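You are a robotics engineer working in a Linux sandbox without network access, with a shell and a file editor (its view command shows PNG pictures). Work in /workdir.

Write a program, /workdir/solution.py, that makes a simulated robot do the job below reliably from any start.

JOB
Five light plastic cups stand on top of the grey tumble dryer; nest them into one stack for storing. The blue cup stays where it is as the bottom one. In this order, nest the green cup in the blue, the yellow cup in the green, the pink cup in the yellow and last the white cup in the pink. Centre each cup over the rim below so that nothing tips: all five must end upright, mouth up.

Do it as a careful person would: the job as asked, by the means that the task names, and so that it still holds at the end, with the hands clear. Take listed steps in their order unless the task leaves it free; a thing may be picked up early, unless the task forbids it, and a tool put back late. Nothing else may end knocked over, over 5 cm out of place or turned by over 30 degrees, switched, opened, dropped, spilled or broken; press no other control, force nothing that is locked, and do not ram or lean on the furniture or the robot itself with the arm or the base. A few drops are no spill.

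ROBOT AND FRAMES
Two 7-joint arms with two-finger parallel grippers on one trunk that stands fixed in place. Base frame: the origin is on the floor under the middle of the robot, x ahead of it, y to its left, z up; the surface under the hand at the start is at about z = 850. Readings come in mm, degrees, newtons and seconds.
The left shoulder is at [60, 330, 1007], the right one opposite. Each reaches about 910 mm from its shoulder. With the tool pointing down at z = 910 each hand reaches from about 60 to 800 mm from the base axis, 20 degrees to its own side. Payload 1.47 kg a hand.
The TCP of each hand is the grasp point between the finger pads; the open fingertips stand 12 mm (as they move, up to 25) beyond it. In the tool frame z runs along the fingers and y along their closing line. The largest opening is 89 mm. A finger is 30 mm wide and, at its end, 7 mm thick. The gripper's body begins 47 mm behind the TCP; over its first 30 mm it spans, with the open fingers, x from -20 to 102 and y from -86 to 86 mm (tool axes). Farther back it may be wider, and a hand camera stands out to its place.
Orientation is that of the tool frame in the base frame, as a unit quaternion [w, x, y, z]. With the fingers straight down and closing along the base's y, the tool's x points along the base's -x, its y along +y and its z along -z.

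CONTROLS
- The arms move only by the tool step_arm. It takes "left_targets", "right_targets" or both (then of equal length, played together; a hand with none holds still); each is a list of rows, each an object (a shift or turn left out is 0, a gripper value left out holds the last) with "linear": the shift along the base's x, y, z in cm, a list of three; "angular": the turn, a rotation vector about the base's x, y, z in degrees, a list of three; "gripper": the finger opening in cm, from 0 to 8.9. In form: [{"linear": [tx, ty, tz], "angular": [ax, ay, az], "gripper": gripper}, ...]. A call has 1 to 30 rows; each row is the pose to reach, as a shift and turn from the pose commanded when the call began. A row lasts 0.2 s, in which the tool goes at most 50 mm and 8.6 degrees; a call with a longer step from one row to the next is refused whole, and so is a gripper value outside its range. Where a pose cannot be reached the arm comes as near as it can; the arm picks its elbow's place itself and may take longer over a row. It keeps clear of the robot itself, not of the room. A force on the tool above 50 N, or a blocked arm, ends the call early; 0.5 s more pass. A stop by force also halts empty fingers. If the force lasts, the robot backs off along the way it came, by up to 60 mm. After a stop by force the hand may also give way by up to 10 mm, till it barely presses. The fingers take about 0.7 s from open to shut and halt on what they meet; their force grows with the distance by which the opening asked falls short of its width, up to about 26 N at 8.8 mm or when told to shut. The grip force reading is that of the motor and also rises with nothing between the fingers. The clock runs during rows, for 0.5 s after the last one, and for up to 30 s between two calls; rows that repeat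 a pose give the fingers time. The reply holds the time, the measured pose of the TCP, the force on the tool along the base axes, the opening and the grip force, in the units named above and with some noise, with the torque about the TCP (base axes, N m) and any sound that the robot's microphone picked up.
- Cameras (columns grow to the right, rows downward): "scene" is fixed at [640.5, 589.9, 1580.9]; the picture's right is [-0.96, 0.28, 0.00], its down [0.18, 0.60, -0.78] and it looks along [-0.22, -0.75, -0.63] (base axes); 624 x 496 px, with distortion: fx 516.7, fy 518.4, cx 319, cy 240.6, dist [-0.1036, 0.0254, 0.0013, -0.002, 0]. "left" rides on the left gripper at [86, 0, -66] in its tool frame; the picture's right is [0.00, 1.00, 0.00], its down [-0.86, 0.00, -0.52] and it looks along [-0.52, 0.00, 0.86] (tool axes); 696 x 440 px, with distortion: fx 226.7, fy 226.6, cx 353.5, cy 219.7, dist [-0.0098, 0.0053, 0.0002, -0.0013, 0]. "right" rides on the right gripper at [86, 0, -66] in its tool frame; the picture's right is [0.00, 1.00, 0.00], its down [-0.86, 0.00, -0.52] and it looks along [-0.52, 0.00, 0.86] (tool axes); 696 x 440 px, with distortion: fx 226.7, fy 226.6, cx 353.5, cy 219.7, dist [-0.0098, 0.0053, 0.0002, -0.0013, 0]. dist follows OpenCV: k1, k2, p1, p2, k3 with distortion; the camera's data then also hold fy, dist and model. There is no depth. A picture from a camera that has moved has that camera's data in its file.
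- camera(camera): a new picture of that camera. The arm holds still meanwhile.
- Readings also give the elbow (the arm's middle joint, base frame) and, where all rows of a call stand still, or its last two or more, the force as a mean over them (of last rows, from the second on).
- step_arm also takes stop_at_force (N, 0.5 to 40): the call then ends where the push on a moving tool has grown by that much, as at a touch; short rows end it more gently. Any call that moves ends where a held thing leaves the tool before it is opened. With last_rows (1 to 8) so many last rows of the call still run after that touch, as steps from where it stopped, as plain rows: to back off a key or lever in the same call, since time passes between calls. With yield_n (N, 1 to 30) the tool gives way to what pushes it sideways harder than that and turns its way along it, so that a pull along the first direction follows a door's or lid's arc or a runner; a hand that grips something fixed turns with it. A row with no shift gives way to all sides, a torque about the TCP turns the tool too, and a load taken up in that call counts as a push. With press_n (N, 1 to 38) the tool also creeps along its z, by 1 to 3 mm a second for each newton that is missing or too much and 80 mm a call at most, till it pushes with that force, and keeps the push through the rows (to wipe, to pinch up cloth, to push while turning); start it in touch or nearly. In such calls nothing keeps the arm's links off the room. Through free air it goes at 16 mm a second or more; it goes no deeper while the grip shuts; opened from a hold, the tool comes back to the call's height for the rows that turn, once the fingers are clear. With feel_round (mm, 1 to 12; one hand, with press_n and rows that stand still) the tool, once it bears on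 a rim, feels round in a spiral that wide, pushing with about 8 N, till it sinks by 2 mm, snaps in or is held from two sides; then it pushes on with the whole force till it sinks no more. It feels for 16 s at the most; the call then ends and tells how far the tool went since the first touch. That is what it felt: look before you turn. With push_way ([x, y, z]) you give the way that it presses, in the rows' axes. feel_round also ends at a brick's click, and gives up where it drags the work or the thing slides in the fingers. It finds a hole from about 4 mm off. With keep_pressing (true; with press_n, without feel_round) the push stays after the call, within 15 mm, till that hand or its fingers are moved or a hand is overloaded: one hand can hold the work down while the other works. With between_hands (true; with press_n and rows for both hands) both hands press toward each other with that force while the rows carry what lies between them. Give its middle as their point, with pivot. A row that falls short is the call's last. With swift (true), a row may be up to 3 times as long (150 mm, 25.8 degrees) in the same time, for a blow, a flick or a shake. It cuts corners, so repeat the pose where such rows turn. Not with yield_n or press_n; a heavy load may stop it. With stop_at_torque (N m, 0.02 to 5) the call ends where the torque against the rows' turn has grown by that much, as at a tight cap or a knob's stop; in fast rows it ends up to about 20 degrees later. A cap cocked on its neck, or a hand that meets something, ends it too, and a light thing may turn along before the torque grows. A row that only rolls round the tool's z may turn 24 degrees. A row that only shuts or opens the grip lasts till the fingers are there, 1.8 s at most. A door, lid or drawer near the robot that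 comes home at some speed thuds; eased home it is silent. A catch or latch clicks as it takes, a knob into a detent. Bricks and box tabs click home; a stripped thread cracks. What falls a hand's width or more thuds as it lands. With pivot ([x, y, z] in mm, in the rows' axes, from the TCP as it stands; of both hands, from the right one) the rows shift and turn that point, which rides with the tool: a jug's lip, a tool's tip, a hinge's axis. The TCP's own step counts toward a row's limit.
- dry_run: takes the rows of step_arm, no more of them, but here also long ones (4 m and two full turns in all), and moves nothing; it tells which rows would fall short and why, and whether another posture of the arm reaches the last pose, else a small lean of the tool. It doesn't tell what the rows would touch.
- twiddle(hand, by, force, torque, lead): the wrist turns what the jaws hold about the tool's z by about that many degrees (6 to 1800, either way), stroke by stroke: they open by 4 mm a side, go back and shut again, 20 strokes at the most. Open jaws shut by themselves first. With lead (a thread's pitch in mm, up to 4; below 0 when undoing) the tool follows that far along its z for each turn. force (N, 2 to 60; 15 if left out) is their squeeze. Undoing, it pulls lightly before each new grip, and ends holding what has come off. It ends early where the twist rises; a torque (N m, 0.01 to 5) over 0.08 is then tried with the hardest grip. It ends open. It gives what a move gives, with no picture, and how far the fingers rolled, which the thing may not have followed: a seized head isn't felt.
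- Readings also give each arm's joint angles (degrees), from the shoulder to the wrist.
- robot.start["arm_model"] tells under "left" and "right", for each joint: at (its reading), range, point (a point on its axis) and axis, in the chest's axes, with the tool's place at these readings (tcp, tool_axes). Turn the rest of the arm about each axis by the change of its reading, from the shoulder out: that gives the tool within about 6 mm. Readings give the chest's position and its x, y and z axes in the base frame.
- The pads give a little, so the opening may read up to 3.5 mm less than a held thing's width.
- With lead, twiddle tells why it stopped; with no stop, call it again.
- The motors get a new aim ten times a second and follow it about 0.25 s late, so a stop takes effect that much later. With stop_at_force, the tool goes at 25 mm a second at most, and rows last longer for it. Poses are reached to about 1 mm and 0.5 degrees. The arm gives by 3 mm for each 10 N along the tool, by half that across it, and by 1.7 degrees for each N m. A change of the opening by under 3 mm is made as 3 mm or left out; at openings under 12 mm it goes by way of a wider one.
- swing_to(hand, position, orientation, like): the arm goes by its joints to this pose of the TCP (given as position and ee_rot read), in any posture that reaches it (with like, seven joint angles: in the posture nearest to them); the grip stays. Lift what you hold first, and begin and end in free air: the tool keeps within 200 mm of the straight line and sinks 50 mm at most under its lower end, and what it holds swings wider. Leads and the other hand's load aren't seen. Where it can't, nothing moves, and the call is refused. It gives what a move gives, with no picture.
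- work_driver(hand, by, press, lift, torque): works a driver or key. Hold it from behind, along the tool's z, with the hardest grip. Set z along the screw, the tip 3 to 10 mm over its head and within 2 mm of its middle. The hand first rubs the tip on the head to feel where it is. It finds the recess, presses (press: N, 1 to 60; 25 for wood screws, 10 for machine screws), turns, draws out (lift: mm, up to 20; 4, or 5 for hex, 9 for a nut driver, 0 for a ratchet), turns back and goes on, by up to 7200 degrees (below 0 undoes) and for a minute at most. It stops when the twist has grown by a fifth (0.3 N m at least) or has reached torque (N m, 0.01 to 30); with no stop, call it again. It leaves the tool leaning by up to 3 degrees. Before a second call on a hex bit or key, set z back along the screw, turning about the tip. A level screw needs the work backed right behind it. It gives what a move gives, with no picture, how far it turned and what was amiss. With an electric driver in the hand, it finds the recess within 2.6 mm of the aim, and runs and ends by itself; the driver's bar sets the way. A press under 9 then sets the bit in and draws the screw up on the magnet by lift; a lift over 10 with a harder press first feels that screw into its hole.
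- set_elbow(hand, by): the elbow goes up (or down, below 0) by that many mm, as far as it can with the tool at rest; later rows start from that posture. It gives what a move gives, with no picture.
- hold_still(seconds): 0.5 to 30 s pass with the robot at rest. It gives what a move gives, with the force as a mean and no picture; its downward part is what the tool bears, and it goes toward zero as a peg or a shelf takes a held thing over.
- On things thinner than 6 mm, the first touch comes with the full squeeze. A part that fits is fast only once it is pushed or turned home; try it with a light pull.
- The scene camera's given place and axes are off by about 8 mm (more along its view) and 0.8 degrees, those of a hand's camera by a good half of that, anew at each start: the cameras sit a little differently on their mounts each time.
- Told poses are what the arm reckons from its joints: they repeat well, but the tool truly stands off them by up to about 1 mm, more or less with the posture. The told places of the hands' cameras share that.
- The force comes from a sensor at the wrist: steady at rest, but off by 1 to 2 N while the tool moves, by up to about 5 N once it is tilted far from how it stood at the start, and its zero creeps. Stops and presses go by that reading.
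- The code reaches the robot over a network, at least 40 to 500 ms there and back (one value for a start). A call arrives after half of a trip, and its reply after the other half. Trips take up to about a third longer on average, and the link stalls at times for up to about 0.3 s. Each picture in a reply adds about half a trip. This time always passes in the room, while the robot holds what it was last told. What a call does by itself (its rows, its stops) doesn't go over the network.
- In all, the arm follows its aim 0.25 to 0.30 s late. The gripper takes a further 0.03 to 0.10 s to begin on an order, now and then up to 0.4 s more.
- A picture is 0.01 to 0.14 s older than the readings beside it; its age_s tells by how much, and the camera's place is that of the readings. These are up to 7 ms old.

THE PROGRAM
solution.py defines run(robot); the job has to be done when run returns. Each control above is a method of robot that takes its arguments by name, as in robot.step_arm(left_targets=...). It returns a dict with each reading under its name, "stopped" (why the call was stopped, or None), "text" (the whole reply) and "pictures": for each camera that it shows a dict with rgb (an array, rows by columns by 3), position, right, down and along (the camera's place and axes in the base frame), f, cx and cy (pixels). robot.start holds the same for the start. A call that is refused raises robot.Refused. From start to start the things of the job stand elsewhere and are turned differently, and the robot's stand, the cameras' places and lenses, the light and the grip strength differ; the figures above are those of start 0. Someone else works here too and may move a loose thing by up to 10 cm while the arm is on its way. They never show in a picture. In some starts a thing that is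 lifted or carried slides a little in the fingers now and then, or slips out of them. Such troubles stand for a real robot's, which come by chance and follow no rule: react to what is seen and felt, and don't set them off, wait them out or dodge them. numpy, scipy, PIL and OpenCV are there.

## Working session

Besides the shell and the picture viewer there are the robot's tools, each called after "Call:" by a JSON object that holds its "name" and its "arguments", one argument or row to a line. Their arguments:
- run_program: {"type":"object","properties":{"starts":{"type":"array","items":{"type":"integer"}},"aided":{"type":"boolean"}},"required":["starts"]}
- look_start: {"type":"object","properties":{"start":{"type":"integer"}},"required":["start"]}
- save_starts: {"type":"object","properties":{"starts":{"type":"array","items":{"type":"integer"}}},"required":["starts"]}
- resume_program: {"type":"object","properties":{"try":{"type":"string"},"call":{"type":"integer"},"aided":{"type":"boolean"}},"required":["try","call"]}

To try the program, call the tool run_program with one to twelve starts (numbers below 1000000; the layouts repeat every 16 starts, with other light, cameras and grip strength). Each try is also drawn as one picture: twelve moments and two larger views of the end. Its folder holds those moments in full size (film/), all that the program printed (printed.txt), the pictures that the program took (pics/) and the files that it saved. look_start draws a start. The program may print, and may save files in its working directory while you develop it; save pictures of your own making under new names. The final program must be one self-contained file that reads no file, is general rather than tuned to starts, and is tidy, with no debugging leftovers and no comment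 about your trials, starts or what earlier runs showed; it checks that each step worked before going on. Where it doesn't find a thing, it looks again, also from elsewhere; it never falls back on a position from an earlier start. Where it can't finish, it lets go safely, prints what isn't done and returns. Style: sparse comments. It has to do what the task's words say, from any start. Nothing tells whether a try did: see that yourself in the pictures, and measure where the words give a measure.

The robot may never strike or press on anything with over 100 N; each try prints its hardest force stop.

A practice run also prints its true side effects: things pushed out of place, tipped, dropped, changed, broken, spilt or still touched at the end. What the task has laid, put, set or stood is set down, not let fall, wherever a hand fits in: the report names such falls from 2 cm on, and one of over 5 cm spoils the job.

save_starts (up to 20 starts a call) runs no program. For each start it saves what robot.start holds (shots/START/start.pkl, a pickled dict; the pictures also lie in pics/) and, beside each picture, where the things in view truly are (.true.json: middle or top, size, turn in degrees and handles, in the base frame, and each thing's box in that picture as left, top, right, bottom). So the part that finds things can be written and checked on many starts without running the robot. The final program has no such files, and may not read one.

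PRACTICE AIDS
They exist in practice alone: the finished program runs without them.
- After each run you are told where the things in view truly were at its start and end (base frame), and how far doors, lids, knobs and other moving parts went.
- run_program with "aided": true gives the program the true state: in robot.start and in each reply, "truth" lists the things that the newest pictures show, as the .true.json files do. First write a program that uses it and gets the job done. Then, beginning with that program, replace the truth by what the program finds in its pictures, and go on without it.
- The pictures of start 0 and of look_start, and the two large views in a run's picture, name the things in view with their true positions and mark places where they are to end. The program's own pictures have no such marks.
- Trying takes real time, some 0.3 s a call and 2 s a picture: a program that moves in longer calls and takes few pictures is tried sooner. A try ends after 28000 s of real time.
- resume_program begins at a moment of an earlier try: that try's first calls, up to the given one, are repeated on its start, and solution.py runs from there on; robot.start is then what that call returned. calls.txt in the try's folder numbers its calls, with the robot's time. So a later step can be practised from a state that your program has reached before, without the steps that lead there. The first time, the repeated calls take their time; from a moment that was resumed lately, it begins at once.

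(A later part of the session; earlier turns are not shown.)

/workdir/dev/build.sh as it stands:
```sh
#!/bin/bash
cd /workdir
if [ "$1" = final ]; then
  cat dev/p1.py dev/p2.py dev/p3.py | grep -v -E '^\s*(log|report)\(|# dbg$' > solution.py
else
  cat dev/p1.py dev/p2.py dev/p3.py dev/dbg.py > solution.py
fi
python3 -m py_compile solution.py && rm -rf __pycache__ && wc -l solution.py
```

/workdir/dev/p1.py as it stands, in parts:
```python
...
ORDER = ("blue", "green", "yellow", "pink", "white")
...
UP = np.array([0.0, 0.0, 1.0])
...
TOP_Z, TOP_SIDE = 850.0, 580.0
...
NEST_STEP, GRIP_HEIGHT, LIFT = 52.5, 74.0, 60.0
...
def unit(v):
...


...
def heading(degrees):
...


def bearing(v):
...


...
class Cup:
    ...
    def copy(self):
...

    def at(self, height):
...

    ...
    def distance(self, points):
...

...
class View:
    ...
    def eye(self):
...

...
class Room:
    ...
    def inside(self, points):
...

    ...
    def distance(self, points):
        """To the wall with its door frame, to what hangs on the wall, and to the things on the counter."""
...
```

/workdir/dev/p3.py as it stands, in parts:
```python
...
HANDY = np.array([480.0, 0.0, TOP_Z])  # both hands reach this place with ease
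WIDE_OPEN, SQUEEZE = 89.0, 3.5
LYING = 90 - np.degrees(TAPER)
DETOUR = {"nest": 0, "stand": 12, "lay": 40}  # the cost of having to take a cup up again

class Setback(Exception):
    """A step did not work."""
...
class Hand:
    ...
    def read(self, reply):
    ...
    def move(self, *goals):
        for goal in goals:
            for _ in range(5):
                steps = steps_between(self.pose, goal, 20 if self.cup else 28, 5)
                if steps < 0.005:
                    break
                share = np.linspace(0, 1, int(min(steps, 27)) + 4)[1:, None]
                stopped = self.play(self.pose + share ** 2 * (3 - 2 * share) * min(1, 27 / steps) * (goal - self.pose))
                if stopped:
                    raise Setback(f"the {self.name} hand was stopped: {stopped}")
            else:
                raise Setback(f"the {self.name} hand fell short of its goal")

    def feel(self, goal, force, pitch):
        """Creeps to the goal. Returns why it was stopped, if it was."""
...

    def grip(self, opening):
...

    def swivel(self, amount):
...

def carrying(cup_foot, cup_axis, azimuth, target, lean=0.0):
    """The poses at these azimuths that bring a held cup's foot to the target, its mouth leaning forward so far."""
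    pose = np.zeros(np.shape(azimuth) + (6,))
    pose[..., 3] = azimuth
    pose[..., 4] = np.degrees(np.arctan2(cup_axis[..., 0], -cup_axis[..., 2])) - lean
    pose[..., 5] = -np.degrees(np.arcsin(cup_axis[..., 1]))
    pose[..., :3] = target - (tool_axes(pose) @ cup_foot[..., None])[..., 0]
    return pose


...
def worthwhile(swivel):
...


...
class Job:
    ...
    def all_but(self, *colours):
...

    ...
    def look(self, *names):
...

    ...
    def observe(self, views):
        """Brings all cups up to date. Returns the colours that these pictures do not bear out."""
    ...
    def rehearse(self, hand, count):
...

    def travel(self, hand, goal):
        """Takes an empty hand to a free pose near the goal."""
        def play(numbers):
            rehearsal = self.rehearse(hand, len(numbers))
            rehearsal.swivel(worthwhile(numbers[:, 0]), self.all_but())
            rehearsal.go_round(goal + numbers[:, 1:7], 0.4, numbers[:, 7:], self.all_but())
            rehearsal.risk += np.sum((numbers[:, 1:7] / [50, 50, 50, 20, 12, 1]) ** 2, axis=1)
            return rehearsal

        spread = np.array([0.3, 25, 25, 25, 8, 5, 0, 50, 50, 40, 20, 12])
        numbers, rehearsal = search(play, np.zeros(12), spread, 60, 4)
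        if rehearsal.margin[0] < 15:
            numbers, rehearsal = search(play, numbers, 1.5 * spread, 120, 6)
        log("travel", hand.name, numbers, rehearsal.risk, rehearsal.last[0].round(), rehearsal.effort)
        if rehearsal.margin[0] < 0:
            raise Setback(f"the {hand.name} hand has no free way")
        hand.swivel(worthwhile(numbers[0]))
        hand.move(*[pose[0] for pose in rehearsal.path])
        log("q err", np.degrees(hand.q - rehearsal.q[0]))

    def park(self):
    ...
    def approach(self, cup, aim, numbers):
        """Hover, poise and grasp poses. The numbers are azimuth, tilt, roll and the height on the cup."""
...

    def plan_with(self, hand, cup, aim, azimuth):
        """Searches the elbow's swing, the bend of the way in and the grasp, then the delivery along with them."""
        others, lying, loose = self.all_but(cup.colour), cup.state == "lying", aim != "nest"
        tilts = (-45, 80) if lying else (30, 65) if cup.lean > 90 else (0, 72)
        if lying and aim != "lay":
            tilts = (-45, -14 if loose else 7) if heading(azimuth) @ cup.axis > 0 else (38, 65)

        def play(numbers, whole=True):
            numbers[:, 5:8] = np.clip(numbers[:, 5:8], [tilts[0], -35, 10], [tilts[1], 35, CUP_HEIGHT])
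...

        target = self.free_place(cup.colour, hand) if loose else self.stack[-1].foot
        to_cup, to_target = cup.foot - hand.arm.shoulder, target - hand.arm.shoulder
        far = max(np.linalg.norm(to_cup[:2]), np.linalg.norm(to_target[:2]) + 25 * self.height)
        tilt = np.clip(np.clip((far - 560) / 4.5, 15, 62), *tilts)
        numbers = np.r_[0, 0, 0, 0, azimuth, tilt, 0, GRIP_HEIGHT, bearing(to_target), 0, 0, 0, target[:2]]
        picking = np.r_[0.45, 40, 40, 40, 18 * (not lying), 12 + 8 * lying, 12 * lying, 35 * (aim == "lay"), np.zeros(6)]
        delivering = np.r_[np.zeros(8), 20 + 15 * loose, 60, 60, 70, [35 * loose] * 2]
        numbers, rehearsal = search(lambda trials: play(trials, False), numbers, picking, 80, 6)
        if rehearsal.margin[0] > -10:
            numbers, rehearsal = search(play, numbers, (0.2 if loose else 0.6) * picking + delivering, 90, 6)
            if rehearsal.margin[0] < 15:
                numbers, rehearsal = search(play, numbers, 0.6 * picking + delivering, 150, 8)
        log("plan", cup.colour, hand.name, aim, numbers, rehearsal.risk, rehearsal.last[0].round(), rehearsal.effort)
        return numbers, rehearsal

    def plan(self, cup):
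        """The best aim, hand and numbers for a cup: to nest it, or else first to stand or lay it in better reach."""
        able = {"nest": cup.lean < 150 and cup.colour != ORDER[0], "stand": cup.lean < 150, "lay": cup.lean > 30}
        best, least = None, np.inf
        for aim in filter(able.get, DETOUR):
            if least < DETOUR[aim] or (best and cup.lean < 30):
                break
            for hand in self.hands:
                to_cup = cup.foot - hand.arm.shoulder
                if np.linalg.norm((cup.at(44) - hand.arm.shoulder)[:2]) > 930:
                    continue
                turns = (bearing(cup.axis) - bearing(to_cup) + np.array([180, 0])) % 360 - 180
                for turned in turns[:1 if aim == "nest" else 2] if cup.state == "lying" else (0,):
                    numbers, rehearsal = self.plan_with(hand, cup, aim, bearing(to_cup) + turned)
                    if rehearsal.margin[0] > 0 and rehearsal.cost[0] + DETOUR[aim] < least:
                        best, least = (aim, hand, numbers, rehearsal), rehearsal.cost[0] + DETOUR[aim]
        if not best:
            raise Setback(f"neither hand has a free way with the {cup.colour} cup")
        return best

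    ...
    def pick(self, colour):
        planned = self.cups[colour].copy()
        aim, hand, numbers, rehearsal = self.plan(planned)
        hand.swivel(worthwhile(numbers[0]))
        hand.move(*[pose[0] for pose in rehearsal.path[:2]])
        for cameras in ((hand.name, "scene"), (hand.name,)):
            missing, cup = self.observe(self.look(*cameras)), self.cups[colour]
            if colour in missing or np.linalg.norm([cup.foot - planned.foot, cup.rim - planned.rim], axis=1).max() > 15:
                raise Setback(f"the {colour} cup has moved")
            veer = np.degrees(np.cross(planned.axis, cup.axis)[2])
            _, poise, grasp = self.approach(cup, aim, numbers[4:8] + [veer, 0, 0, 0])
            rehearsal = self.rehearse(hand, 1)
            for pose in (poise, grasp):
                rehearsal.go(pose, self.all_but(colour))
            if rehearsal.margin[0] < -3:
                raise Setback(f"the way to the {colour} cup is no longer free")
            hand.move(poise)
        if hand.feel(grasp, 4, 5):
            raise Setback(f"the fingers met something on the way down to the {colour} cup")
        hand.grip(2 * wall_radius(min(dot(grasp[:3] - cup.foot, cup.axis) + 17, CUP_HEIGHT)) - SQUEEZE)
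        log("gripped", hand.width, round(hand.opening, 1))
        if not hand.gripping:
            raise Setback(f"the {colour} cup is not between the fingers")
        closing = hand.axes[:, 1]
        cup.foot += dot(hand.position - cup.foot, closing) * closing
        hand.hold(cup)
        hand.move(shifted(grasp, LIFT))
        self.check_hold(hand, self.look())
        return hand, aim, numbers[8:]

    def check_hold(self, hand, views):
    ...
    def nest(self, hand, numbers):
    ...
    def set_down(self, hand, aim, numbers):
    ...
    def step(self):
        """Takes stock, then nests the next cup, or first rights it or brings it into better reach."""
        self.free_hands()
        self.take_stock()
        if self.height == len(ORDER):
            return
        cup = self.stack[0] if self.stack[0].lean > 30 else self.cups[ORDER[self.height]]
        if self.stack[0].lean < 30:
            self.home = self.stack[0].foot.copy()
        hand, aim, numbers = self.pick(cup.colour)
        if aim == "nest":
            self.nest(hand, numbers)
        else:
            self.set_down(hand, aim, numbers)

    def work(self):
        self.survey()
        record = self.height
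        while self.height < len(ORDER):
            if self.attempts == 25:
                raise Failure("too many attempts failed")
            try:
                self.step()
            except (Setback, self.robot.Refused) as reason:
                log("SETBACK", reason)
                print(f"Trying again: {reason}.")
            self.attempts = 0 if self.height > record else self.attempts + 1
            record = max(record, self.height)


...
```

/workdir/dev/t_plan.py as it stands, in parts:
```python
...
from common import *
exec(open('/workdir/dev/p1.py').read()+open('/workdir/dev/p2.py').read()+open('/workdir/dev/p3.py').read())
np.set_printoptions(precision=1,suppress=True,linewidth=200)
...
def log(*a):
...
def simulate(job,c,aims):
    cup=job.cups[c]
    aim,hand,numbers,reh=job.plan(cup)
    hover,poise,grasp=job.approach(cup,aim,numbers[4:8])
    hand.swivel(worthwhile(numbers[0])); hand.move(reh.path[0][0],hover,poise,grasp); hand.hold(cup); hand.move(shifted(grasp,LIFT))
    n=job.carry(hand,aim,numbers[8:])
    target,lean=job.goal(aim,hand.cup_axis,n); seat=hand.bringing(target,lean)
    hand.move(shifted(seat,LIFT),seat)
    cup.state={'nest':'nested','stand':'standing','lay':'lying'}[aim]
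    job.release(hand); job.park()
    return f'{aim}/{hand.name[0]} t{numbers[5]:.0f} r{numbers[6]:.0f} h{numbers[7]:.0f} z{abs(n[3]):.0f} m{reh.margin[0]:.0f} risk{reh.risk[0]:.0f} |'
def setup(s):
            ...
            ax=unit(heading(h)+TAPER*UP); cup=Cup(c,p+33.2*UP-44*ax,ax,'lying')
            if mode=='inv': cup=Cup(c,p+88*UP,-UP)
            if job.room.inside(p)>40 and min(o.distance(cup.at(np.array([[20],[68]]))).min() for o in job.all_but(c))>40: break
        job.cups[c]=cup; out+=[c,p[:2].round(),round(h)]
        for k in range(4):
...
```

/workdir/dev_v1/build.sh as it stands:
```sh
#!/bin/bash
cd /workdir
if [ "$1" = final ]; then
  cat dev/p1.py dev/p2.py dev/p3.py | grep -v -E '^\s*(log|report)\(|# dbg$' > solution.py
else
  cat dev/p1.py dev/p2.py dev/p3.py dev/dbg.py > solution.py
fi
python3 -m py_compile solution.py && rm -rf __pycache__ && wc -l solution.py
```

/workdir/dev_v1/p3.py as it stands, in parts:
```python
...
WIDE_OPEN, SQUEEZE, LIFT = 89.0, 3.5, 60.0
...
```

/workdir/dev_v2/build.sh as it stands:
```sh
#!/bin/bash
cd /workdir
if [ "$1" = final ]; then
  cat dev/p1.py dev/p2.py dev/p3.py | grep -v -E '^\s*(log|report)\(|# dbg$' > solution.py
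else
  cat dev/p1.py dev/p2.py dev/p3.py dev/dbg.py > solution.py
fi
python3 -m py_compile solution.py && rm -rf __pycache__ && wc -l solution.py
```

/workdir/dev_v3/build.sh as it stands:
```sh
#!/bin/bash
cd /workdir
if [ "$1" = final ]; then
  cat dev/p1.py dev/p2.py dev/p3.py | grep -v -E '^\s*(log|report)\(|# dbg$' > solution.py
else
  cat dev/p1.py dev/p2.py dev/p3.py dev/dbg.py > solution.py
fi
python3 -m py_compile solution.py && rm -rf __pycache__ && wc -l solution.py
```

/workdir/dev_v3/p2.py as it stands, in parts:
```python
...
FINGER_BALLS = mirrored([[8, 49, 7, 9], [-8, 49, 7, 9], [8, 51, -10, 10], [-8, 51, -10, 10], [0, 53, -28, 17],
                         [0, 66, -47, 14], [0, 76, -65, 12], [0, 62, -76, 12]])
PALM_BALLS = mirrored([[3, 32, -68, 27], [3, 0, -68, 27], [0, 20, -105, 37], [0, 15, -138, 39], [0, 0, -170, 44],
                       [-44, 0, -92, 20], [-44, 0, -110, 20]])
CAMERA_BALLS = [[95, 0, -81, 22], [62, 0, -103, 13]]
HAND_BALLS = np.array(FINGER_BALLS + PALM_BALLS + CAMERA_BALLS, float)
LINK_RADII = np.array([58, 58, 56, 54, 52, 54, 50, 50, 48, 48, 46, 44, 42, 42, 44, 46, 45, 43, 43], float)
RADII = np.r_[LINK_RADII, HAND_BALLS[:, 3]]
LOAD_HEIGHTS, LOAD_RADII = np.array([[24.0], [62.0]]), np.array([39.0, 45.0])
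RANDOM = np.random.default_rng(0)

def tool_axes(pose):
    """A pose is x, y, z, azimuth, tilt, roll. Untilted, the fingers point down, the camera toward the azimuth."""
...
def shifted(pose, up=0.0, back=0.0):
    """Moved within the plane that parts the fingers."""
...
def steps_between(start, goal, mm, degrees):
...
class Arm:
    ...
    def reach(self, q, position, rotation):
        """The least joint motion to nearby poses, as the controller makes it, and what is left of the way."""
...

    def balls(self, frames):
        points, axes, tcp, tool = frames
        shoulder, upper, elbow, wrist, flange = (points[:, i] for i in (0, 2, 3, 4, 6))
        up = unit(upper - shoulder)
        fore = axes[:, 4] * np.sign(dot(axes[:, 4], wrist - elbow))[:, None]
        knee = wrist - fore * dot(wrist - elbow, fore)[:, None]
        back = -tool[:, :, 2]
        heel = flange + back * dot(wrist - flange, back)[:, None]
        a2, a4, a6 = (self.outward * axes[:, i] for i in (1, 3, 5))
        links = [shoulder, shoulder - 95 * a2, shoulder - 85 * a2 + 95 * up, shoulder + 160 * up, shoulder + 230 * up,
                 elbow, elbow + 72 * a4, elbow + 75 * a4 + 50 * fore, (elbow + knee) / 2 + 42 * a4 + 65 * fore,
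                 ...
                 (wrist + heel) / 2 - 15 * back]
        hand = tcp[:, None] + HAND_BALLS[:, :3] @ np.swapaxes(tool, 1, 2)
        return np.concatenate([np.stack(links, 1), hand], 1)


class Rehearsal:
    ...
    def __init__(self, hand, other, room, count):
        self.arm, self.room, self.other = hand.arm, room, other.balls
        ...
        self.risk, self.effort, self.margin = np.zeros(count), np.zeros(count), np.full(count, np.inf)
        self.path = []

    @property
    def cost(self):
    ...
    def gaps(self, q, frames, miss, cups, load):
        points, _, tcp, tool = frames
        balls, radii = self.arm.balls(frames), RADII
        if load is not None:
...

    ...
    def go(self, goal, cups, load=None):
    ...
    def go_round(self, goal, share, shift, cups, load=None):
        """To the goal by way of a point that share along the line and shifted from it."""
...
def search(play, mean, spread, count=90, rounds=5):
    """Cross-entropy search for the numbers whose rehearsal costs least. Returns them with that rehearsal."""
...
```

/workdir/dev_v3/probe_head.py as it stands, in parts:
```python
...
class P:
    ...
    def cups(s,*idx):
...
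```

```bash
cd /workdir && python3 - <<'E'
def sub(a,b):
    global p
    assert p.count(a)==1,(a,p.count(a))
    p=p.replace(a,b)
p=open('dev/p2.py').read()
sub('''HAND_BALLS = np.array(FINGER_BALLS + PALM_BALLS + CAMERA_BALLS, float)
''','''HAND_BALLS = np.array(FINGER_BALLS + PALM_BALLS + CAMERA_BALLS, float)
WIDE_OPEN, NARROW = 89.0, 30.0
NARROWING = np.zeros((len(HAND_BALLS), 3))
NARROWING[:len(FINGER_BALLS)] = [[0, np.sign(ball[1]) * (NARROW - WIDE_OPEN) / 2, 12.5] for ball in FINGER_BALLS]
''')
sub("    def balls(self, frames):","    def balls(self, frames, narrow=False):")
sub("hand = tcp[:, None] + HAND_BALLS[:, :3] @ np.swapaxes(tool, 1, 2)","hand = tcp[:, None] + (HAND_BALLS[:, :3] + narrow * NARROWING) @ np.swapaxes(tool, 1, 2)")
sub("        self.path = []\n","        self.path, self.narrow = [], False\n")
sub("balls, radii = self.arm.balls(frames), RADII","balls, radii = self.arm.balls(frames, self.narrow), RADII")
open('dev/p2.py','w').write(p)

p=open('dev/p3.py').read()
sub("WIDE_OPEN, SQUEEZE = 89.0, 3.5\n","SQUEEZE = 3.5\n")
sub('DETOUR = {"nest": 0, "stand": 12, "lay": 40}  # the cost of having to take a cup up again',
    'DETOUR = {"nest": 0, "stand": 12, "lay": 40, "drag": 55}  # the cost of having to go for a cup again')
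sub('''                stopped = self.play(self.pose + share ** 2 * (3 - 2 * share) * min(1, 27 / steps) * (goal - self.pose))
                if stopped:
                    raise Setback(f"the {self.name} hand was stopped: {stopped}")
''','''                poses = self.pose + share ** 2 * (3 - 2 * share) * min(1, 27 / steps) * (goal - self.pose)
                stopped = self.play(poses)
                if stopped or steps_between(self.pose, poses[-1], 10, 4) > 1:
                    raise Setback(f"the {self.name} hand was held up: {stopped or 'it fell short'}")
''')
sub('''def carrying(cup_foot''','''def pressing(cup, angles):
    """The poses with these angles that rest the narrowed fingertips on the back of a lying cup."""
    pose = np.concatenate([np.zeros_like(angles), angles], -1)
    fingers = tool_axes(pose)[..., 2]
    slope = (fingers @ cup.axis)[..., None]
    pose[..., :3] = cup.at(46) - (30 + 15 * np.abs(slope)) * unit(fingers - slope * cup.axis) - 24.5 * fingers
    return pose


def carrying(cup_foot''')
sub('''        if rehearsal.margin[0] < 0:
            raise Setback(f"the {hand.name} hand has no free way")
''','''        staying = self.rehearse(hand, 1)
        staying.go(hand.pose, self.all_but())
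        if rehearsal.margin[0] < min(0, staying.margin[0] - 2):
            raise Setback(f"the {hand.name} hand has no free way")
''')
sub('''    def plan_with(self, hand, cup, aim, azimuth):''','''    def plan_grasp(self, hand, cup, aim, azimuth, scatter):''')
sub('''        numbers, rehearsal = search(lambda trials: play(trials, False), numbers, picking, 80, 6)
''','''        numbers += scatter * picking * RANDOM.uniform(-2.5, 2.5, len(numbers))
        numbers, rehearsal = search(lambda trials: play(trials, False), numbers, picking, 80, 6)
''')
a=p.index('    def plan(self, cup):'); b=p.index('        if hand.feel(grasp, 4, 5):')
p=p[:a]+'''    def plan_drag(self, hand, cup, azimuth, scatter):
        """Searches the way in, the lean of the hand and the shift that slide a hemmed-in cup into the open."""
        others, spine = self.all_but(cup.colour), cup.at(np.array([[10], [44], [80]]))

        def play(numbers):
            numbers[:, 5:7] = np.clip(numbers[:, 5:7], [-40, -20], [60, 20])
            press, shift = pressing(cup, numbers[:, 4:7]), numbers[:, 7:] @ np.eye(6)[:2]
            rehearsal = self.rehearse(hand, len(numbers))
            rehearsal.swivel(worthwhile(numbers[:, 0]), self.all_but())
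            rehearsal.go_round(shifted(press, LIFT + 20), 0.6, numbers[:, 1:4], self.all_but())
            rehearsal.narrow = True
            for pose in (press, press + shift, shifted(press + shift, LIFT + 20)):
                rehearsal.go(pose, others)
            way = spine + np.linspace(0, 1, 9)[:, None, None, None] * shift[:, None, :3]
            gaps = np.min([other.distance(way) for other in others], axis=(0, 3))
            crowding = self.crowding(cup.colour, way[-1, :, 1] * [1, 1, 0] + TOP_Z * UP)
            length = np.linalg.norm(shift, axis=1)
            rehearsal.risk += 2 * np.sum(np.maximum(np.minimum(gaps[0], 45) - gaps, 0), axis=0)
            rehearsal.risk += np.sum((crowding / 15) ** 2, axis=0) + ((length - 100) / 30) ** 2 + (numbers[:, 6] / 10) ** 2
            rehearsal.margin = np.minimum(rehearsal.margin, length - 30)
            return rehearsal

        spread = np.array([0.45, 40, 40, 40, 0, 20, 10, 70, 70])
        numbers = np.r_[0, 0, 0, 0, azimuth, 10, 0, 0, 0] + scatter * spread * RANDOM.uniform(-2, 2, len(spread))
        numbers, rehearsal = search(play, numbers, spread, 120, 8)
        log("plan", cup.colour, hand.name, "drag", numbers, rehearsal.risk, rehearsal.last[0].round(), rehearsal.effort)
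        return numbers, rehearsal

    def ways_in(self, cup, aim):
        """The hands that may reach the cup, each with the azimuths worth trying."""
        for hand in self.hands:
            to_cup = cup.foot - hand.arm.shoulder
            turns = (bearing(cup.axis) - bearing(to_cup) + np.array([180, 0])) % 360 - 180
            if np.linalg.norm((cup.at(44) - hand.arm.shoulder)[:2]) < 930:
                for turned in turns[:1 if aim == "nest" else 2] if cup.state == "lying" else (0,):
                    yield hand, bearing(to_cup) + turned

    def plan(self, cup):
        """The best aim, hand and numbers for a cup: to nest it, or else first to bring it into better reach.
        As long as the best plan is a tight one, the search begins anew from other numbers."""
        able = {"nest": cup.lean < 150 and cup.colour != ORDER[0], "stand": cup.lean < 150,
                "lay": cup.lean > 30, "drag": cup.state == "lying"}
        best, least = None, np.inf
        for scatter in (0, 1, 1, 1, 1)[:2 if cup.state == "lying" else 5]:
            for aim in filter(able.get, DETOUR):
                detour = DETOUR[aim] * (1 if cup.lean > 30 else 5 + 5 * self.attempts)
                for hand, azimuth in self.ways_in(cup, aim) if detour < least else ():
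                    numbers, rehearsal = (self.plan_drag(hand, cup, azimuth, scatter) if aim == "drag" else
                                          self.plan_grasp(hand, cup, aim, azimuth, scatter))
                    if rehearsal.margin[0] > max(6 - self.attempts, 0) and rehearsal.cost[0] + detour < least:
                        best, least = (aim, hand, numbers, rehearsal), rehearsal.cost[0] + detour
            if best and best[3].margin[0] > 15:
                break
        if not best:
            self.attempts += 4
            raise Setback(f"neither hand has a free way with the {cup.colour} cup")
        return best

    # ---- handling

    def confirm(self, planned, *cameras):
        """The cup as it is seen now, if that is where the plan expects it."""
        missing, cup = self.observe(self.look(*cameras)), self.cups[planned.colour]
        if cup.colour in missing or np.linalg.norm([cup.foot - planned.foot, cup.rim - planned.rim], axis=1).max() > 15:
            raise Setback(f"the {cup.colour} cup has moved")
        return cup, np.degrees(np.cross(planned.axis, cup.axis)[2])

    def drag(self, hand, planned, numbers):
        cup, veer = self.confirm(planned, hand.name, "scene")
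        press, shift = pressing(cup, numbers[4:7] + [veer, 0, 0]), numbers[7:] @ np.eye(6)[:2]
        hand.grip(NARROW)
        try:
            hand.feel(shifted(press, -8), 3, 3)
            log("pressed", hand.pose - press)
            if steps_between(hand.pose, press, 12, 4) > 1:
                raise Setback(f"the fingers met something on the way down to the {cup.colour} cup")
            hand.play(np.linspace(hand.pose, hand.pose + shift, 26)[1:], press_n=4, push_way=[0, 0, -1])
            cup.foot += (hand.pose - press)[:3] * [1, 1, 0]
        finally:
            hand.move(shifted(hand.pose, LIFT + 20))
            hand.grip(WIDE_OPEN)

    def pick(self, hand, planned, aim, numbers):
        colour = planned.colour
        for cameras in ((hand.name, "scene"), (hand.name,)):
            cup, veer = self.confirm(planned, *cameras)
            _, poise, grasp = self.approach(cup, aim, numbers[4:8] + [veer, 0, 0, 0])
            rehearsal = self.rehearse(hand, 1)
            for pose in (poise, grasp):
                rehearsal.go(pose, self.all_but(colour))
            if rehearsal.margin[0] < -3:
                raise Setback(f"the way to the {colour} cup is no longer free")
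            if hand.feel(poise, 5, 5):
                raise Setback(f"the hand met something above the {colour} cup")
'''+p[b:]
sub('''        self.check_hold(hand, self.look())
        return hand, aim, numbers[8:]
''','''        self.check_hold(hand, self.look())
''')
sub('''        hand, aim, numbers = self.pick(cup.colour)
        if aim == "nest":
            self.nest(hand, numbers)
        else:
            self.set_down(hand, aim, numbers)
''','''        aim, hand, numbers, rehearsal = self.plan(cup)
        hand.swivel(worthwhile(numbers[0]))
        hand.move(*[pose[0] for pose in rehearsal.path[:2]])
        if aim == "drag":
            return self.drag(hand, cup.copy(), numbers)
        self.pick(hand, cup.copy(), aim, numbers)
        if aim == "nest":
            self.nest(hand, numbers[8:])
        else:
            self.set_down(hand, aim, numbers[8:])
''')
sub("if self.attempts == 25:","if self.attempts >= 25:")
open('dev/p3.py','w').write(p)

p=open('dev/t_plan.py').read()
sub('''    hover,poise,grasp=job.approach''','''    if aim=='drag':
        hand.swivel(worthwhile(numbers[0])); hand.move(*[q[0] for q in reh.path]); cup.foot[:2]+=numbers[7:]; job.park()
        return f'drag/{hand.name[0]} t{numbers[5]:.0f} r{numbers[6]:.0f} by{numbers[7:].round()} m{reh.margin[0]:.0f} risk{reh.risk[0]:.0f} |'
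    hover,poise,grasp=job.approach''')
sub('''            if mode=='inv': cup''','''            if mode=='wedge':
                o=job.cups[['blue','blue','white'][rng.integers(3 if k<4 else 2)]]
                p=o.foot+heading(h+rng.choice([-90,90]))*67+heading(h)*rng.uniform(-40,40); cup=Cup(c,p+33.2*UP-44*ax,ax,'lying')
                if job.room.inside(p)>40 and min(o.distance(cup.at(np.array([[20],[68]]))).min() for o in job.all_but(c))>29: break
                continue
            if mode=='inv': cup''')
sub("        job.cups[c]=cup; out+=","        job.attempts=1; job.cups[c]=cup; out+=")
sub('''      else:
        k=3''','''      elif mode=='six':
        job=setup(6); job.cups['blue'].foot[:2]=[733,100]+rng.normal(size=2)*3
        for i in (1,2): job.cups[ORDER[i]]=Cup(ORDER[i],job.cups['blue'].at(NEST_STEP*i),UP,'nested')
        job.height=3; sw=rng.uniform(-1.5,1.0); job.hands[0].swivel(sw); out+=[round(sw,1),simulate(job,'pink',None)]
      else:
        k=3''')
open('dev/t_plan.py','w').write(p)
E
export OMP_NUM_THREADS=1
(timeout 570 python3 dev/t_plan.py six 0 1 2 3 4 5 6 7 8 9 10 11 12 13 14 15 > /tmp/a.txt 2>&1 &) ; timeout 570 python3 dev/t_plan.py wedge 0 1 2 3 4 5 6 7 8 9 10 11 > /tmp/b.txt 2>&1; cat /tmp/a.txt /tmp/b.txt | cut -c1-260
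```

```text
0 -1.4 nest/l t32 r0 h74 z179 m14 risk18 | 26
1 -1.1 nest/l t31 r0 h74 z189 m12 risk21 | 25
2 0.5 nest/l t32 r0 h74 z174 m15 risk18 | 6
3 0.5 nest/l t33 r0 h74 z184 m19 risk15 | 4
4 0.9 nest/l t32 r0 h74 z185 m16 risk18 | 4
5 -0.2 nest/l t32 r0 h74 z173 m18 risk14 | 7
6 -0.6 nest/l t31 r0 h74 z191 m10 risk26 | 26
7 0.4 nest/l t32 r0 h74 z179 m13 risk19 | 22
8 -0.7 nest/l t33 r0 h74 z133 m18 risk14 | 4
9 0.0 nest/l t32 r0 h74 z194 m17 risk18 | 9
10 0.6 nest/l t32 r0 h74 z165 m17 risk15 | 4
11 0.0 nest/l t32 r0 h74 z182 m13 risk22 | 27
12 -1.0 nest/l t31 r0 h74 z192 m12 risk21 | 25
13 0.5 nest/l t33 r0 h74 z117 m20 risk14 | 4
14 0.3 nest/l t32 r0 h74 z158 m15 risk16 | 7
15 -0.1 nest/l t32 r0 h74 z188 m17 risk16 | 4
0 white [636.  20.] 293 drag/l t55 r-18 by[ 91. -39.] m28 risk4 | nest/r t-19 r14 h74 z28 m12 risk19 | 54
1 yellow [612.   2.] 112 nest/r t-1 r-14 h74 z27 m12 risk19 | 58
2 white [598.   6.] 216 drag/r t60 r19 by[ 16. -97.] m23 risk5 | nest/r t-13 r1 h74 z42 m34 risk2 | 18
3 white [667. -40.] 34 drag/r t43 r17 by[ 37. -92.] m29 risk3 | nest/r t7 r-7 h74 z64 m17 risk7 | 21
4 pink [ 445. -123.] 219 nest/r t-1 r13 h74 z35 m8 risk24 | 56
5 pink [ 487. -333.] 19 SETBACK neither hand has a free way with the pink cup 27
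6 yellow [745.  32.] 355 drag/l t56 r18 by[-65. -77.] m25 risk4 | nest/r t7 r7 h74 z18 m18 risk4 | 22
7 white [672.  16.] 108 lay/r t41 r-2 h10 z34 m9 risk13 | nest/r t-2 r0 h74 z43 m31 risk2 | 40
8 pink [577. -47.] 313 drag/r t45 r17 by[-94.  63.] m29 risk3 | nest/l t-1 r1 h74 z34 m28 risk1 | 24
9 yellow [ 531. -337.] 258 drag/r t32 r-8 by[80. 39.] m14 risk7 | lay/r t16 r0 h81 z25 m33 risk0 | nest/r t-2 r-0 h74 z14 m29 risk1 | 52
10 white [695.  31.] 185 lay/l t60 r-13 h83 z11 m14 risk14 | nest/l t-24 r2 h74 z50 m30 risk3 | 87
11 green [ 687. -154.] 53 drag/r t-32 r3 by[-61. -85.] m19 risk4 | nest/r t4 r-7 h74 z21 m18 risk7 | 38
```

```bash
cd /workdir && dev/build.sh && sed -n '44,50p' runs/029_start11/calls.txt && sed -n '39,45p' runs/029_start15/calls.txt
```

```text
1425 solution.py
44 83.0 s step_arm
45 85.6 s step_arm
46 85.7 s camera
47 85.8 s camera
48 86.0 s camera
49 99.5 s camera
50 99.6 s camera
39 77.9 s step_arm
40 80.5 s step_arm
41 80.6 s camera
42 80.8 s camera
43 81.0 s camera
44 97.2 s camera
45 97.5 s camera
```

Call:
{"name": "resume_program", "arguments": {
  "try": "029_start11",
  "call": 45,
  "aided": true
}}

```text
start 11: the program ran to its end; ended at 634 s after 285 calls; force stops 0; side effects: none; picture: runs/030_start11/film.png
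truly, at the start (base frame, mm): rinsing cup middle [798.0, 18.0, 894.0], turned 162.0 degrees; rinsing cup middle [654.0, -86.0, 894.0], turned 148.0 degrees; rinsing cup middle [575.0, 35.0, 894.0], turned -39.0 degrees; rinsing cup middle [814.0, -213.0, 894.0], turned -4.0 degrees; rinsing cup middle [377.0, -345.0, 894.0], turned -66.0 degrees
truly, at the end (base frame, mm): rinsing cup middle [654.0, -86.0, 945.0], turned -116.0 degrees; rinsing cup middle [654.0, -86.0, 894.0], turned 147.0 degrees; rinsing cup middle [653.0, -86.0, 996.0], turned -42.0 degrees; rinsing cup middle [653.0, -86.0, 1048.0], turned -25.0 degrees; rinsing cup middle [652.0, -85.0, 1101.0], turned -9.0 degrees
truly, parts that move: tumble dryer program dial turns from 0 (shut) to 315 (open) degrees: -0 at the start, -0 to -0 on the way, -0 at the end; tumble dryer power button slides from 0 (shut) to 2 (open) mm: -0 at the start, -0 to -0 on the way, -0 at the end; tumble dryer start button slides from 0 (shut) to 2 (open) mm: -0 at the start, -0 to -0 on the way, -0 at the end; tumble dryer water tank slides from 0 (shut) to 200 (open) mm: 0 at the start, 0 to 0 on the way, 0 at the end; spray bottle trigger turns from 0 (shut) to 20 (open) degrees: -0 at the start, -0 to -0 on the way, -0 at the end; refill pump slides from 0 (shut) to 30 (open) mm: -0 at the start, -0 to -0 on the way, -0 at the end
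Trying again: the left hand was held up: stopped in row 5 (left hand): the held thing left the tool; the commanded pose is now the measured one.
Trying again: the left hand was held up: stopped in row 5 (left hand): the held thing left the tool; the commanded pose is now the measured one.
The five cups are nested.
```

```bash
cd /workdir; grep -E "plan green|pressed|find|SETBACK|gripped|carry|resync|obs|set down" runs/030_start11/log.txt | cut -c1-220 | head -90
```

```text
[5 88s] find green 0.25 (array([734.6, -58.6, 850. ]), 'standing', array([-0., -0., 1.]))
[5 88s] find white 0.86 (array([ 380.3, -345.9, 850. ]), 'standing', array([0., 0., 1.]))
[22 119s] obs 1 lrslrslr b:0.95(-1.9,2.2,-0.0) y:0.96(-1.5,2.2,0.0) p:0.94(-2.7,1.9,0.0) w:0.87(-2.5,2.8,-0.0)
[25 119s] find green 0.82 (array([712.8, -21.3, 880. ]), 'lying', array([ 0.3, -1. , 0.1]))
[25 119s] obs 2 lrs b:0.96(-1.7,2.1,-0.0) y:0.99(-1.4,2.2,0.0) p:0.95(-2.5,1.8,0.0) w:0.82(-2.4,2.8,-0.0) g:0.85(-1.9,2.9,-0.8)L85.9/86
[25 119s] plan green left nest [ -0.1 -29.9 -6.8 -38.8 -72.3 -0.3 35. 74. -35. 0. 0. 0. 652.3 -83.9] [1634.2] [181. -15. -42. 104. 308. 1. 39. 29.] [4.7]
[25 119s] plan green right nest [ 0.7 -47.5 -22.1 -56.3 -72.3 -14. 7. 74. 22.6 0. 0. 0. 652.3 -83.9] [754.4] [ 27. 24. -26. 260. 279. 2. 28. 37.] [6.]
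[25 119s] plan green left stand [ -0. -38.7 -0.3 -43.6 -72.3 -14. 35. 74. -42. 0. 0. 0. 437.9 -10. ] [32463.8] [ 189. 3. -72. 72. 308. -0. 37. -504.] [4.7]
[25 119s] plan green left stand [ -0.3 -26.1 20.8 -96.3 107.7 38. -35. 74. -42. 0. 0. 0. 437.9 -10. ] [166070.7] [ 172. -4. -21. 22. 218. 10. 3. -1452.] [7.3]
[25 119s] plan green right stand [ 0.9 -104.5 -17.7 -59.1 -72.3 -19.9 6.8 74. 35. 0. 0. 0. 452.9 -55. ] [702.1] [ 22. 23. -24. 238. 272. 0. 24. 37.] [6.5]
[25 119s] plan green right stand [ -0.9 -10.1 128.5 -46.3 107.7 39.2 -7.8 74. 35. 0. 0. 0. 452.9 -55. ] [849.5] [ 8. 19. -27. 267. 286. 1. 38. 33.] [6.7]
[25 119s] plan green left lay [ 0.2 -12.6 16.9 -56.6 -72.3 66.6 -20.4 10. -77.3 179.3 12.2 -204.2 431.5 49.1] [117.] [153. -5. -5. 64. 249. 39. 28. 35.] [13.4]
[25 119s] plan green left lay [ 0.6 -2.1 -0.2 -12.1 107.7 -1.8 -33.4 88. -42. 0. 0. 0. 437.9 -10. ] [1086.1] [181. -2. -28. 89. 264. -2. 28. 36.] [5.8]
[25 119s] plan green right lay [ -0.1 -48.6 1.8 24.2 -72.3 27.5 10.4 17.4 35. 0. 0. 0. 452.9 -55. ] [1180.7] [ 28. 18. -36. 163. 291. -0. 36. 32.] [5.2]
[25 119s] plan green right lay [ -0.6 -65. 163.8 -76.7 107.7 37.1 -7.8 85.8 -36.6 203.9 -69.5 174.3 489.7 -97.3] [321.8] [ 16. 29. -9. 118. 288. 0. 36. 27.] [14.7]
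[25 119s] plan green left drag [ -0.1 2.5 -4.8 15.8 -72.3 58.2 -4.1 47.3 64.7] [1.2] [150. 79. 29. 282. 308. 34. 51. 39.] [3.4]
[25 119s] plan green left drag [ -0.1 -119.4 -22.5 -158. 107.7 -33.4 -4.6 34.9 72.8] [11.2] [174. 84. 8. 201. 263. 22. 43. 39.] [6.3]
[25 119s] plan green right drag [ 0.6 -10. 14.6 -72.1 -72.3 -21.2 8.8 -1.5 58.9] [70.7] [ 28. 111. -0. 271. 270. 0. 30. 34.] [6.]
[25 119s] plan green right drag [ -0.4 -113.7 133.8 -88.5 107.7 19.2 -7.8 -19.9 69.9] [50.7] [ 30. 118. 2. 186. 298. 8. 44. 37.] [5.5]
[29 152s] obs 3 ls b:0.96(-1.2,2.2,-0.0) y:-(-1.4,2.2,0.0) p:0.98(-1.8,2.1,0.0) w:0.94(-1.6,3.1,-0.0) g:0.79(-0.3,1.7,-0.8)L85.9/86 ['yellow']
[31 161s] resync [ 0.8 -0.5 7.2 -0.2 -0.4 -0.1]
[31 161s] pressed [ 0.3 -0.7 -0.8 -0.2 -0.4 -0.1]
[33 168s] resync [ 0.3 -0.1 -3.8 -0.1 -0. 0. ]
[40 178s] obs 4 lrs b:0.97(-1.2,2.3,-0.0) y:0.99(-0.9,2.3,0.0) p:0.95(-2.0,2.0,0.0) w:0.81(-1.9,2.8,-0.0) g:0.94(-1.9,1.6,0.2)L85.9/86
[40 178s] plan green left nest [ -0.8 -39.6 -31.7 -2.2 -72.8 7. 23.1 74. -34.9 0. 0. 0. 652.8 -83.8] [293.7] [131. -1. -11. 222. 307. -3. 26. 15.] [5.1]
[40 178s] plan green right nest [ 0. -68.4 -82.9 -40.7 -72.8 -0.4 18.9 74. -2. -7.6 72.5 142.4 652.8 -83.8] [73.5] [ 28. 8. 3. 94. 276. 6. 26. 30.] [12.2]
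[40 178s] plan green left stand [ 0.2 71.3 -6.4 -61.1 -72.8 -14. 35. 74. -42. 0. 0. 0. 437.9 -10. ] [24970.2] [ 177. -8. -43. 155. 307. -2. 33. -456.] [5.3]
[40 178s] plan green left stand [ -0.3 -18. -11.8 9.8 107.2 38.1 -33.5 74. -42. 0. 0. 0. 437.9 -10. ] [241082.] [ 184. 106. -14. 61. 229. 3. 9. -1676.] [5.8]
[40 178s] plan green right stand [ 0.3 -87.5 -45.1 -66.5 -72.8 -14. 18.2 74. -43.1 19.9 33.3 -158.1 466. -74.3] [81.1] [ 28. 5. 1. 95. 298. 4. 30. 32.] [10.5]
[40 178s] plan green right stand [ -0.2 -57. 119.3 -174.8 107.2 39.1 -20.2 74. 112.1 41.1 -41.8 -169.4 453.8 -72.7] [99.7] [ 29. -1. -1. 101. 298. -1. 35. 34.] [10.6]
[40 178s] plan green left lay [ -0.1 7.6 -11.1 -6.3 -72.8 36.2 4. 69.5 -60.2 13.9 -11.1 -136.1 411. 22.3] [5.2] [135. 27. 26. 67. 256. 26. 37. 34.] [12.3]
[40 178s] plan green left lay [ 0.3 -28.5 77.4 -83.3 107.2 -19.9 -11.2 19.6 -23.9 -17.6 63.9 -109. 464.3 -13.4] [14.1] [139. 19. 16. 148. 230. 21. 30. 37.] [13.7]
[40 178s] plan green right lay [ -0.9 20.1 4.3 -9. -72.8 11. 24. 70.8 -91.1 -12.3 43.9 -149.3 437. 28.5] [39.3] [ 14. 4. 20. 130. 289. 13. 24. 29.] [11.6]
[40 178s] plan green right lay [ -0.2 -77.1 108.5 0.8 107.2 -1.4 -22.1 38.2 62. -5.8 74.1 -151.5 458.7 -42.3] [19.] [ 39. 8. 21. 172. 213. 15. 25. 34.] [12.6]
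[44 215s] obs 5 ls b:1.0(-0.9,2.7,-0.0) y:0.77(-0.8,2.2,0.0) p:0.98(-1.5,2.4,0.0) w:0.98(-1.3,3.2,-0.0) g:0.95(-1.1,1.8,0.3)L85.9/86
[46 218s] obs 6 l b:0.91(-0.3,3.1,-0.0) y:0.92(-0.2,2.3,0.0) p:0.91(-1.2,2.7,0.0) w:-(-1.3,3.2,-0.0) g:1.0(-0.9,2.0,0.3)L85.9/86 ['white']
[49 225s] gripped 66.0 61.6
[50 226s] resync [-0.4 -0.1 -0.4 0.1 -0. 0. ]
[50 226s] SETBACK the left hand was held up: stopped in row 5 (left hand): the held thing left the tool; the commanded pose is now the measured one
[59 238s] find green 0.88 (array([755.2, 51.5, 880.1]), 'lying', array([ 0.3, -1. , 0.1]))
[59 238s] obs 7 lrs b:0.96(-0.8,2.6,-0.0) y:0.98(-0.5,2.5,0.0) p:0.94(-1.5,2.3,0.0) w:0.8(-1.4,3.0,-0.0) g:0.88(-2.9,2.3,-0.8)L85.9/86
[59 238s] plan green left nest [ -1.2 -22.4 10.7 -19.2 -74.3 7. 21.5 74. -104. 14.3 -35.9 -52. 653.2 -83.4] [71.] [137. 2. 2. 248. 313. 2. 40. 24.] [8.5]
[59 238s] plan green right nest [ -0.2 -63.4 -59.4 -82.3 -74.3 6.3 19.5 74. 4.6 57.2 59.9 120.7 653.2 -83.4] [65.6] [ 28. 5. 7. 141. 244. 7. 20. 35.] [12.4]
[59 238s] plan green left stand [ -0.9 -27.4 15.2 -3.2 -74.3 -14. 35. 74. -42. 0. 0. 0. 437.9 -10. ] [6906.1] [ 165. -14. -48. 159. 313. -3. 24. -223.] [5.5]
[59 238s] plan green left stand [ -0.7 -41. -41.5 -59.8 105.7 38. -33.8 74. -42. 0. 0. 0. 437.9 -10. ] [169162.] [ 182. 13. -34. 47. 287. 7. 36. -1352.] [6.2]
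[59 238s] plan green right stand [ 0.4 -56.8 -2.8 -99.5 -74.3 -14. 15.3 74. -29.3 -66.3 57. 173.7 461.6 -66.1] [134.5] [ 28. 10. -4. 69. 298. -1. 29. 31.] [11.1]
[59 238s] plan green right stand [ -0. -118.3 81.8 -31.6 105.7 38. -15.5 74. 55.5 22. -16.4 -127.4 431.1 -142.3] [206.6] [ 15. 6. -4. 183. 235. -3. 25. 7.] [9.7]
[59 238s] plan green left lay [ -0.2 -3.5 1.5 -16. -74.3 36.9 0.8 80.9 -69.3 -8.4 5. -140.9 423.9 19.6] [3.6] [136. 33. 28. 84. 251. 24. 39. 34.] [11.3]
[59 238s] plan green left lay [ 0.5 -15.2 23.2 -78.2 105.7 -17.3 -13.9 54.2 -34. -46.9 45.1 -167.2 482.5 -75. ] [10.6] [145. 16. 18. 103. 234. 19. 37. 36.] [14.]
[59 238s] plan green right lay [ 0.9 -15.6 -26.1 -5.5 -74.3 2.7 25.8 44.1 -55.4 9.3 93.6 -110.3 457.8 -45.7] [36.9] [ 28. 3. 23. 161. 298. 24. 38. 39.] [9.6]
[59 238s] plan green right lay [ -0.2 -19.5 134.7 -86. 105.7 3.8 -20.4 36.9 -3.2 12.1 70.8 129. 503.4 -58.8] [14.2] [ 42. 11. 24. 173. 265. 16. 34. 35.] [12.2]
[64 276s] obs 8 ls b:0.96(-0.7,2.8,-0.0) y:0.92(-0.3,2.5,0.0) p:0.97(-1.2,2.7,0.0) w:0.97(-0.9,3.6,-0.0) g:0.97(-1.0,2.1,-0.7)L85.9/86
[66 280s] obs 9 l b:0.91(-0.2,3.2,-0.0) y:0.91(0.3,2.7,0.0) p:0.89(-1.1,3.0,0.0) w:-(-0.9,3.6,-0.0) g:1.0(-0.9,2.5,-0.6)L85.9/86 ['white']
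[69 286s] gripped 65.1 61.6
[73 288s] obs 10 lrs b:0.97(-0.4,3.0,0.0) y:0.76(0.0,2.6,0.0) p:0.95(-1.1,2.7,0.0) w:0.81(-0.8,3.4,-0.0) g:0.8(-0.8,3.3,1.3)L86.4/86
[73 288s] carry lay [ -71.3 77.8 -38.2 -110.2 427.7 21.8] [1.8] [165. 31. 30. 82. 256. 27. 40. 35.]
[74 291s] resync [ 70.7 33.7 -66.3 -1.5 -0.3 0.2]
[74 291s] SETBACK the left hand was held up: stopped in row 5 (left hand): the held thing left the tool; the commanded pose is now the measured one
[82 302s] find green 0.87 (array([690.4, 45.1, 880. ]), 'lying', array([ 0.2, -1. , 0.1]))
[82 302s] obs 11 lrs b:0.94(-0.9,2.8,0.0) y:0.99(-0.4,2.6,0.0) p:0.94(-1.4,2.1,-0.0) w:0.82(-1.3,3.1,-0.0) g:0.88(-1.1,2.0,-0.8)L85.9/86
[82 302s] plan green left nest [ -1. -92.2 -4.4 -24.1 -78.8 7. 7.5 74. -34.9 0. 0. 0. 653.1 -83.2] [588.3] [189. 24. -18. 234. 308. 0. 38. 30.] [5.2]
[82 302s] plan green right nest [ 0.5 -27.2 23.7 -9.2 -78.8 3.6 7.6 74. 22.6 0. 0. 0. 653.1 -83.2] [619.6] [ 28. 25. -17. 227. 267. 3. 42. 27.] [5.5]
[82 302s] plan green left stand [ -0.5 20.6 -0.5 -73.3 -78.8 -14. 35. 74. -42. 0. 0. 0. 437.9 -10. ] [939.6] [211. -18. -38. 117. 308. 28. 48. 39.] [4.4]
[82 302s] plan green left stand [ -0.4 64.2 83.1 -25. 101.2 38.3 -35. 74. -42. 0. 0. 0. 437.9 -10. ] [45050.] [ 207. 11. -21. 77. 270. 4. 34. -636.] [6.2]
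[82 302s] plan green right stand [ 0.7 -2.8 -61.7 -44.8 -78.8 -14. 6.3 74. 35. 0. 0. 0. 452.9 -55. ] [925.6] [ 28. 25. -31. 278. 265. 13. 42. 32.] [5.9]
[82 302s] plan green right stand [ -0.2 -14.1 109.1 -23. 101.2 38. 0.6 74. 35. 0. 0. 0. 452.9 -55. ] [1194.1] [ 19. 31. -58. 238. 293. -2. 33. 25.] [5.]
[82 302s] plan green left lay [ -0. 3.7 -3.2 -4.6 -78.8 32. -8.3 78.1 -69.8 144.6 38.6 -146.5 428.8 17.2] [12.5] [175. 21. 13. 82. 253. 18. 42. 33.] [11.1]
[82 302s] plan green left lay [ -0.3 -50.9 42.8 -28. 101.2 -7.4 -8.6 47.4 52.1 48.5 129.7 -122.9 464.4 31.3] [11.] [197. 30. 19. 73. 265. 18. 49. 27.] [11.3]
[82 302s] plan green right lay [ 1.1 9.6 -31.5 -6. -78.8 8.5 17.5 49.1 10.5 -73.5 164.8 212.3 396.3 -181. ] [32.9] [ 34. 15. 6. 119. 261. 41. 34. 38.] [12.5]
[82 302s] plan green right lay [ -0.2 -81. 113.7 -40.8 101.2 2. -10.4 35.4 69.1 -40. 117.9 -179.6 453.6 -29.7] [17.4] [ 40. 27. 6. 117. 232. 21. 28. 37.] [12.1]
[82 302s] plan green left drag [ -0.1 0.3 -1.4 -36.2 -78.8 49.4 3.2 76. -0.2] [1.2] [154. 96. 35. 308. 308. 25. 49. 39.] [3.3]
[82 302s] plan green left drag [ 0.1 -80.6 12.1 -67.4 101.2 -22. -14.8 74.6 -2.8] [3.5] [173. 105. 30. 226. 284. 24. 46. 38.] [5.8]
[82 302s] plan green right drag [ 0.8 -30.6 40.7 -40.7 -78.8 -2.7 20. 65.5 -4.6] [17.7] [ 28. 103. 30. 208. 298. 22. 44. 38.] [5.5]
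[82 302s] plan green right drag [ -0.2 -13.4 149.6 -73.4 101.2 5.5 -17.3 59.9 -6.7] [6.8] [ 41. 107. 35. 166. 298. 24. 45. 39.] [4.8]
[88 343s] obs 12 ls b:0.94(-0.9,1.3,0.0) y:1.0(-0.0,0.8,0.0) p:0.93(-1.3,1.1,-0.0) w:0.88(-0.9,2.3,-0.0) g:0.91(-0.2,1.1,-0.8)L85.9/86
[90 346s] find white 0.4 (array([ 382.5, -333.8, 880. ]), 'lying', array([-0.5, -0.8, 0.1]))
[90 346s] obs 13 l b:0.85(-0.6,0.7,0.0) y:0.99(0.3,-0.5,0.0) p:0.74(-1.8,0.9,-0.0) w:0.39(-0.9,2.3,-0.0) g:0.92(-0.1,-0.3,-0.7)L85.9/86 ['white']
[93 356s] gripped 69.5 65.8
[97 358s] obs 14 lrs b:0.9(-1.5,0.0,0.0) y:0.93(0.2,0.4,0.0) p:0.87(-1.0,0.1,-0.0) w:0.87(-1.0,1.9,-0.0) g:0.59(-0.3,0.3,-0.9)L86.4/86
[97 358s] carry lay [ 50.8 74.8 125.7 -124.9 464.8 33.2] [7.7] [207. 30. 22. 73. 292. 37. 45. 39.]
[102 366s] obs 15 lrs b:0.96(-1.3,0.0,0.0) y:0.99(-1.1,0.3,0.0) p:0.96(-1.6,0.0,-0.0) w:0.85(-1.7,0.7,-0.0) g:0.77(-0.2,1.7,0.8)L85.7/85
[105 372s] resync [-0. -0.7 11.4 0.1 0.1 0. ]
[105 372s] set down [-0.2 -0.5 1.4]
[113 384s] obs 16 lrs b:0.92(-1.3,0.5,0.0) y:0.96(-0.9,1.2,0.0) p:0.94(-1.7,0.4,-0.0) w:0.84(-2.2,1.2,-0.0) g:0.93(-1.4,1.7,-0.7)L85.9/86
[113 384s] plan green left nest [ 0.2 1.5 10.8 -48.4 -128.2 -23.4 4.1 74. -64.8 -30.2 13.5 -126.8 652.7 -85.5] [3.9] [250. 27. 23. 67. 275. 83. 49. 37.] [8.4]
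[113 384s] plan green right nest [ 0. -9. -30.9 -83.7 -128.2 -15.2 2.2 74. -24.9 -0.5 -36.8 -23.3 652.7 -85.5] [0.6] [ 44. 31. 32. 99. 238. 105. 25. 39.] [9.]
[117 397s] obs 17 rs b:0.89(-0.3,-0.2,-0.0) y:0.92(0.3,0.6,0.0) p:0.93(-0.8,0.6,0.0) w:0.95(-0.6,1.2,-0.0) g:0.93(0.2,0.7,-0.4)L85.9/86
[119 401s] obs 18 r b:0.84(-0.2,-0.9,-0.0) y:0.75(1.8,-0.3,0.0) p:-(-0.8,0.6,0.0) w:-(-0.6,1.2,-0.0) g:0.85(2.5,0.5,-0.1)L85.9/86 ['white', 'pink']
[122 407s] gripped 73.7 69.2
[126 408s] obs 19 lrs b:0.9(0.4,-0.4,-0.0) y:0.99(0.8,0.4,0.0) p:0.94(-0.0,-0.2,0.0) w:0.95(-0.0,0.7,-0.0) g:0.92(1.6,0.7,-0.2)L85.9/86
```

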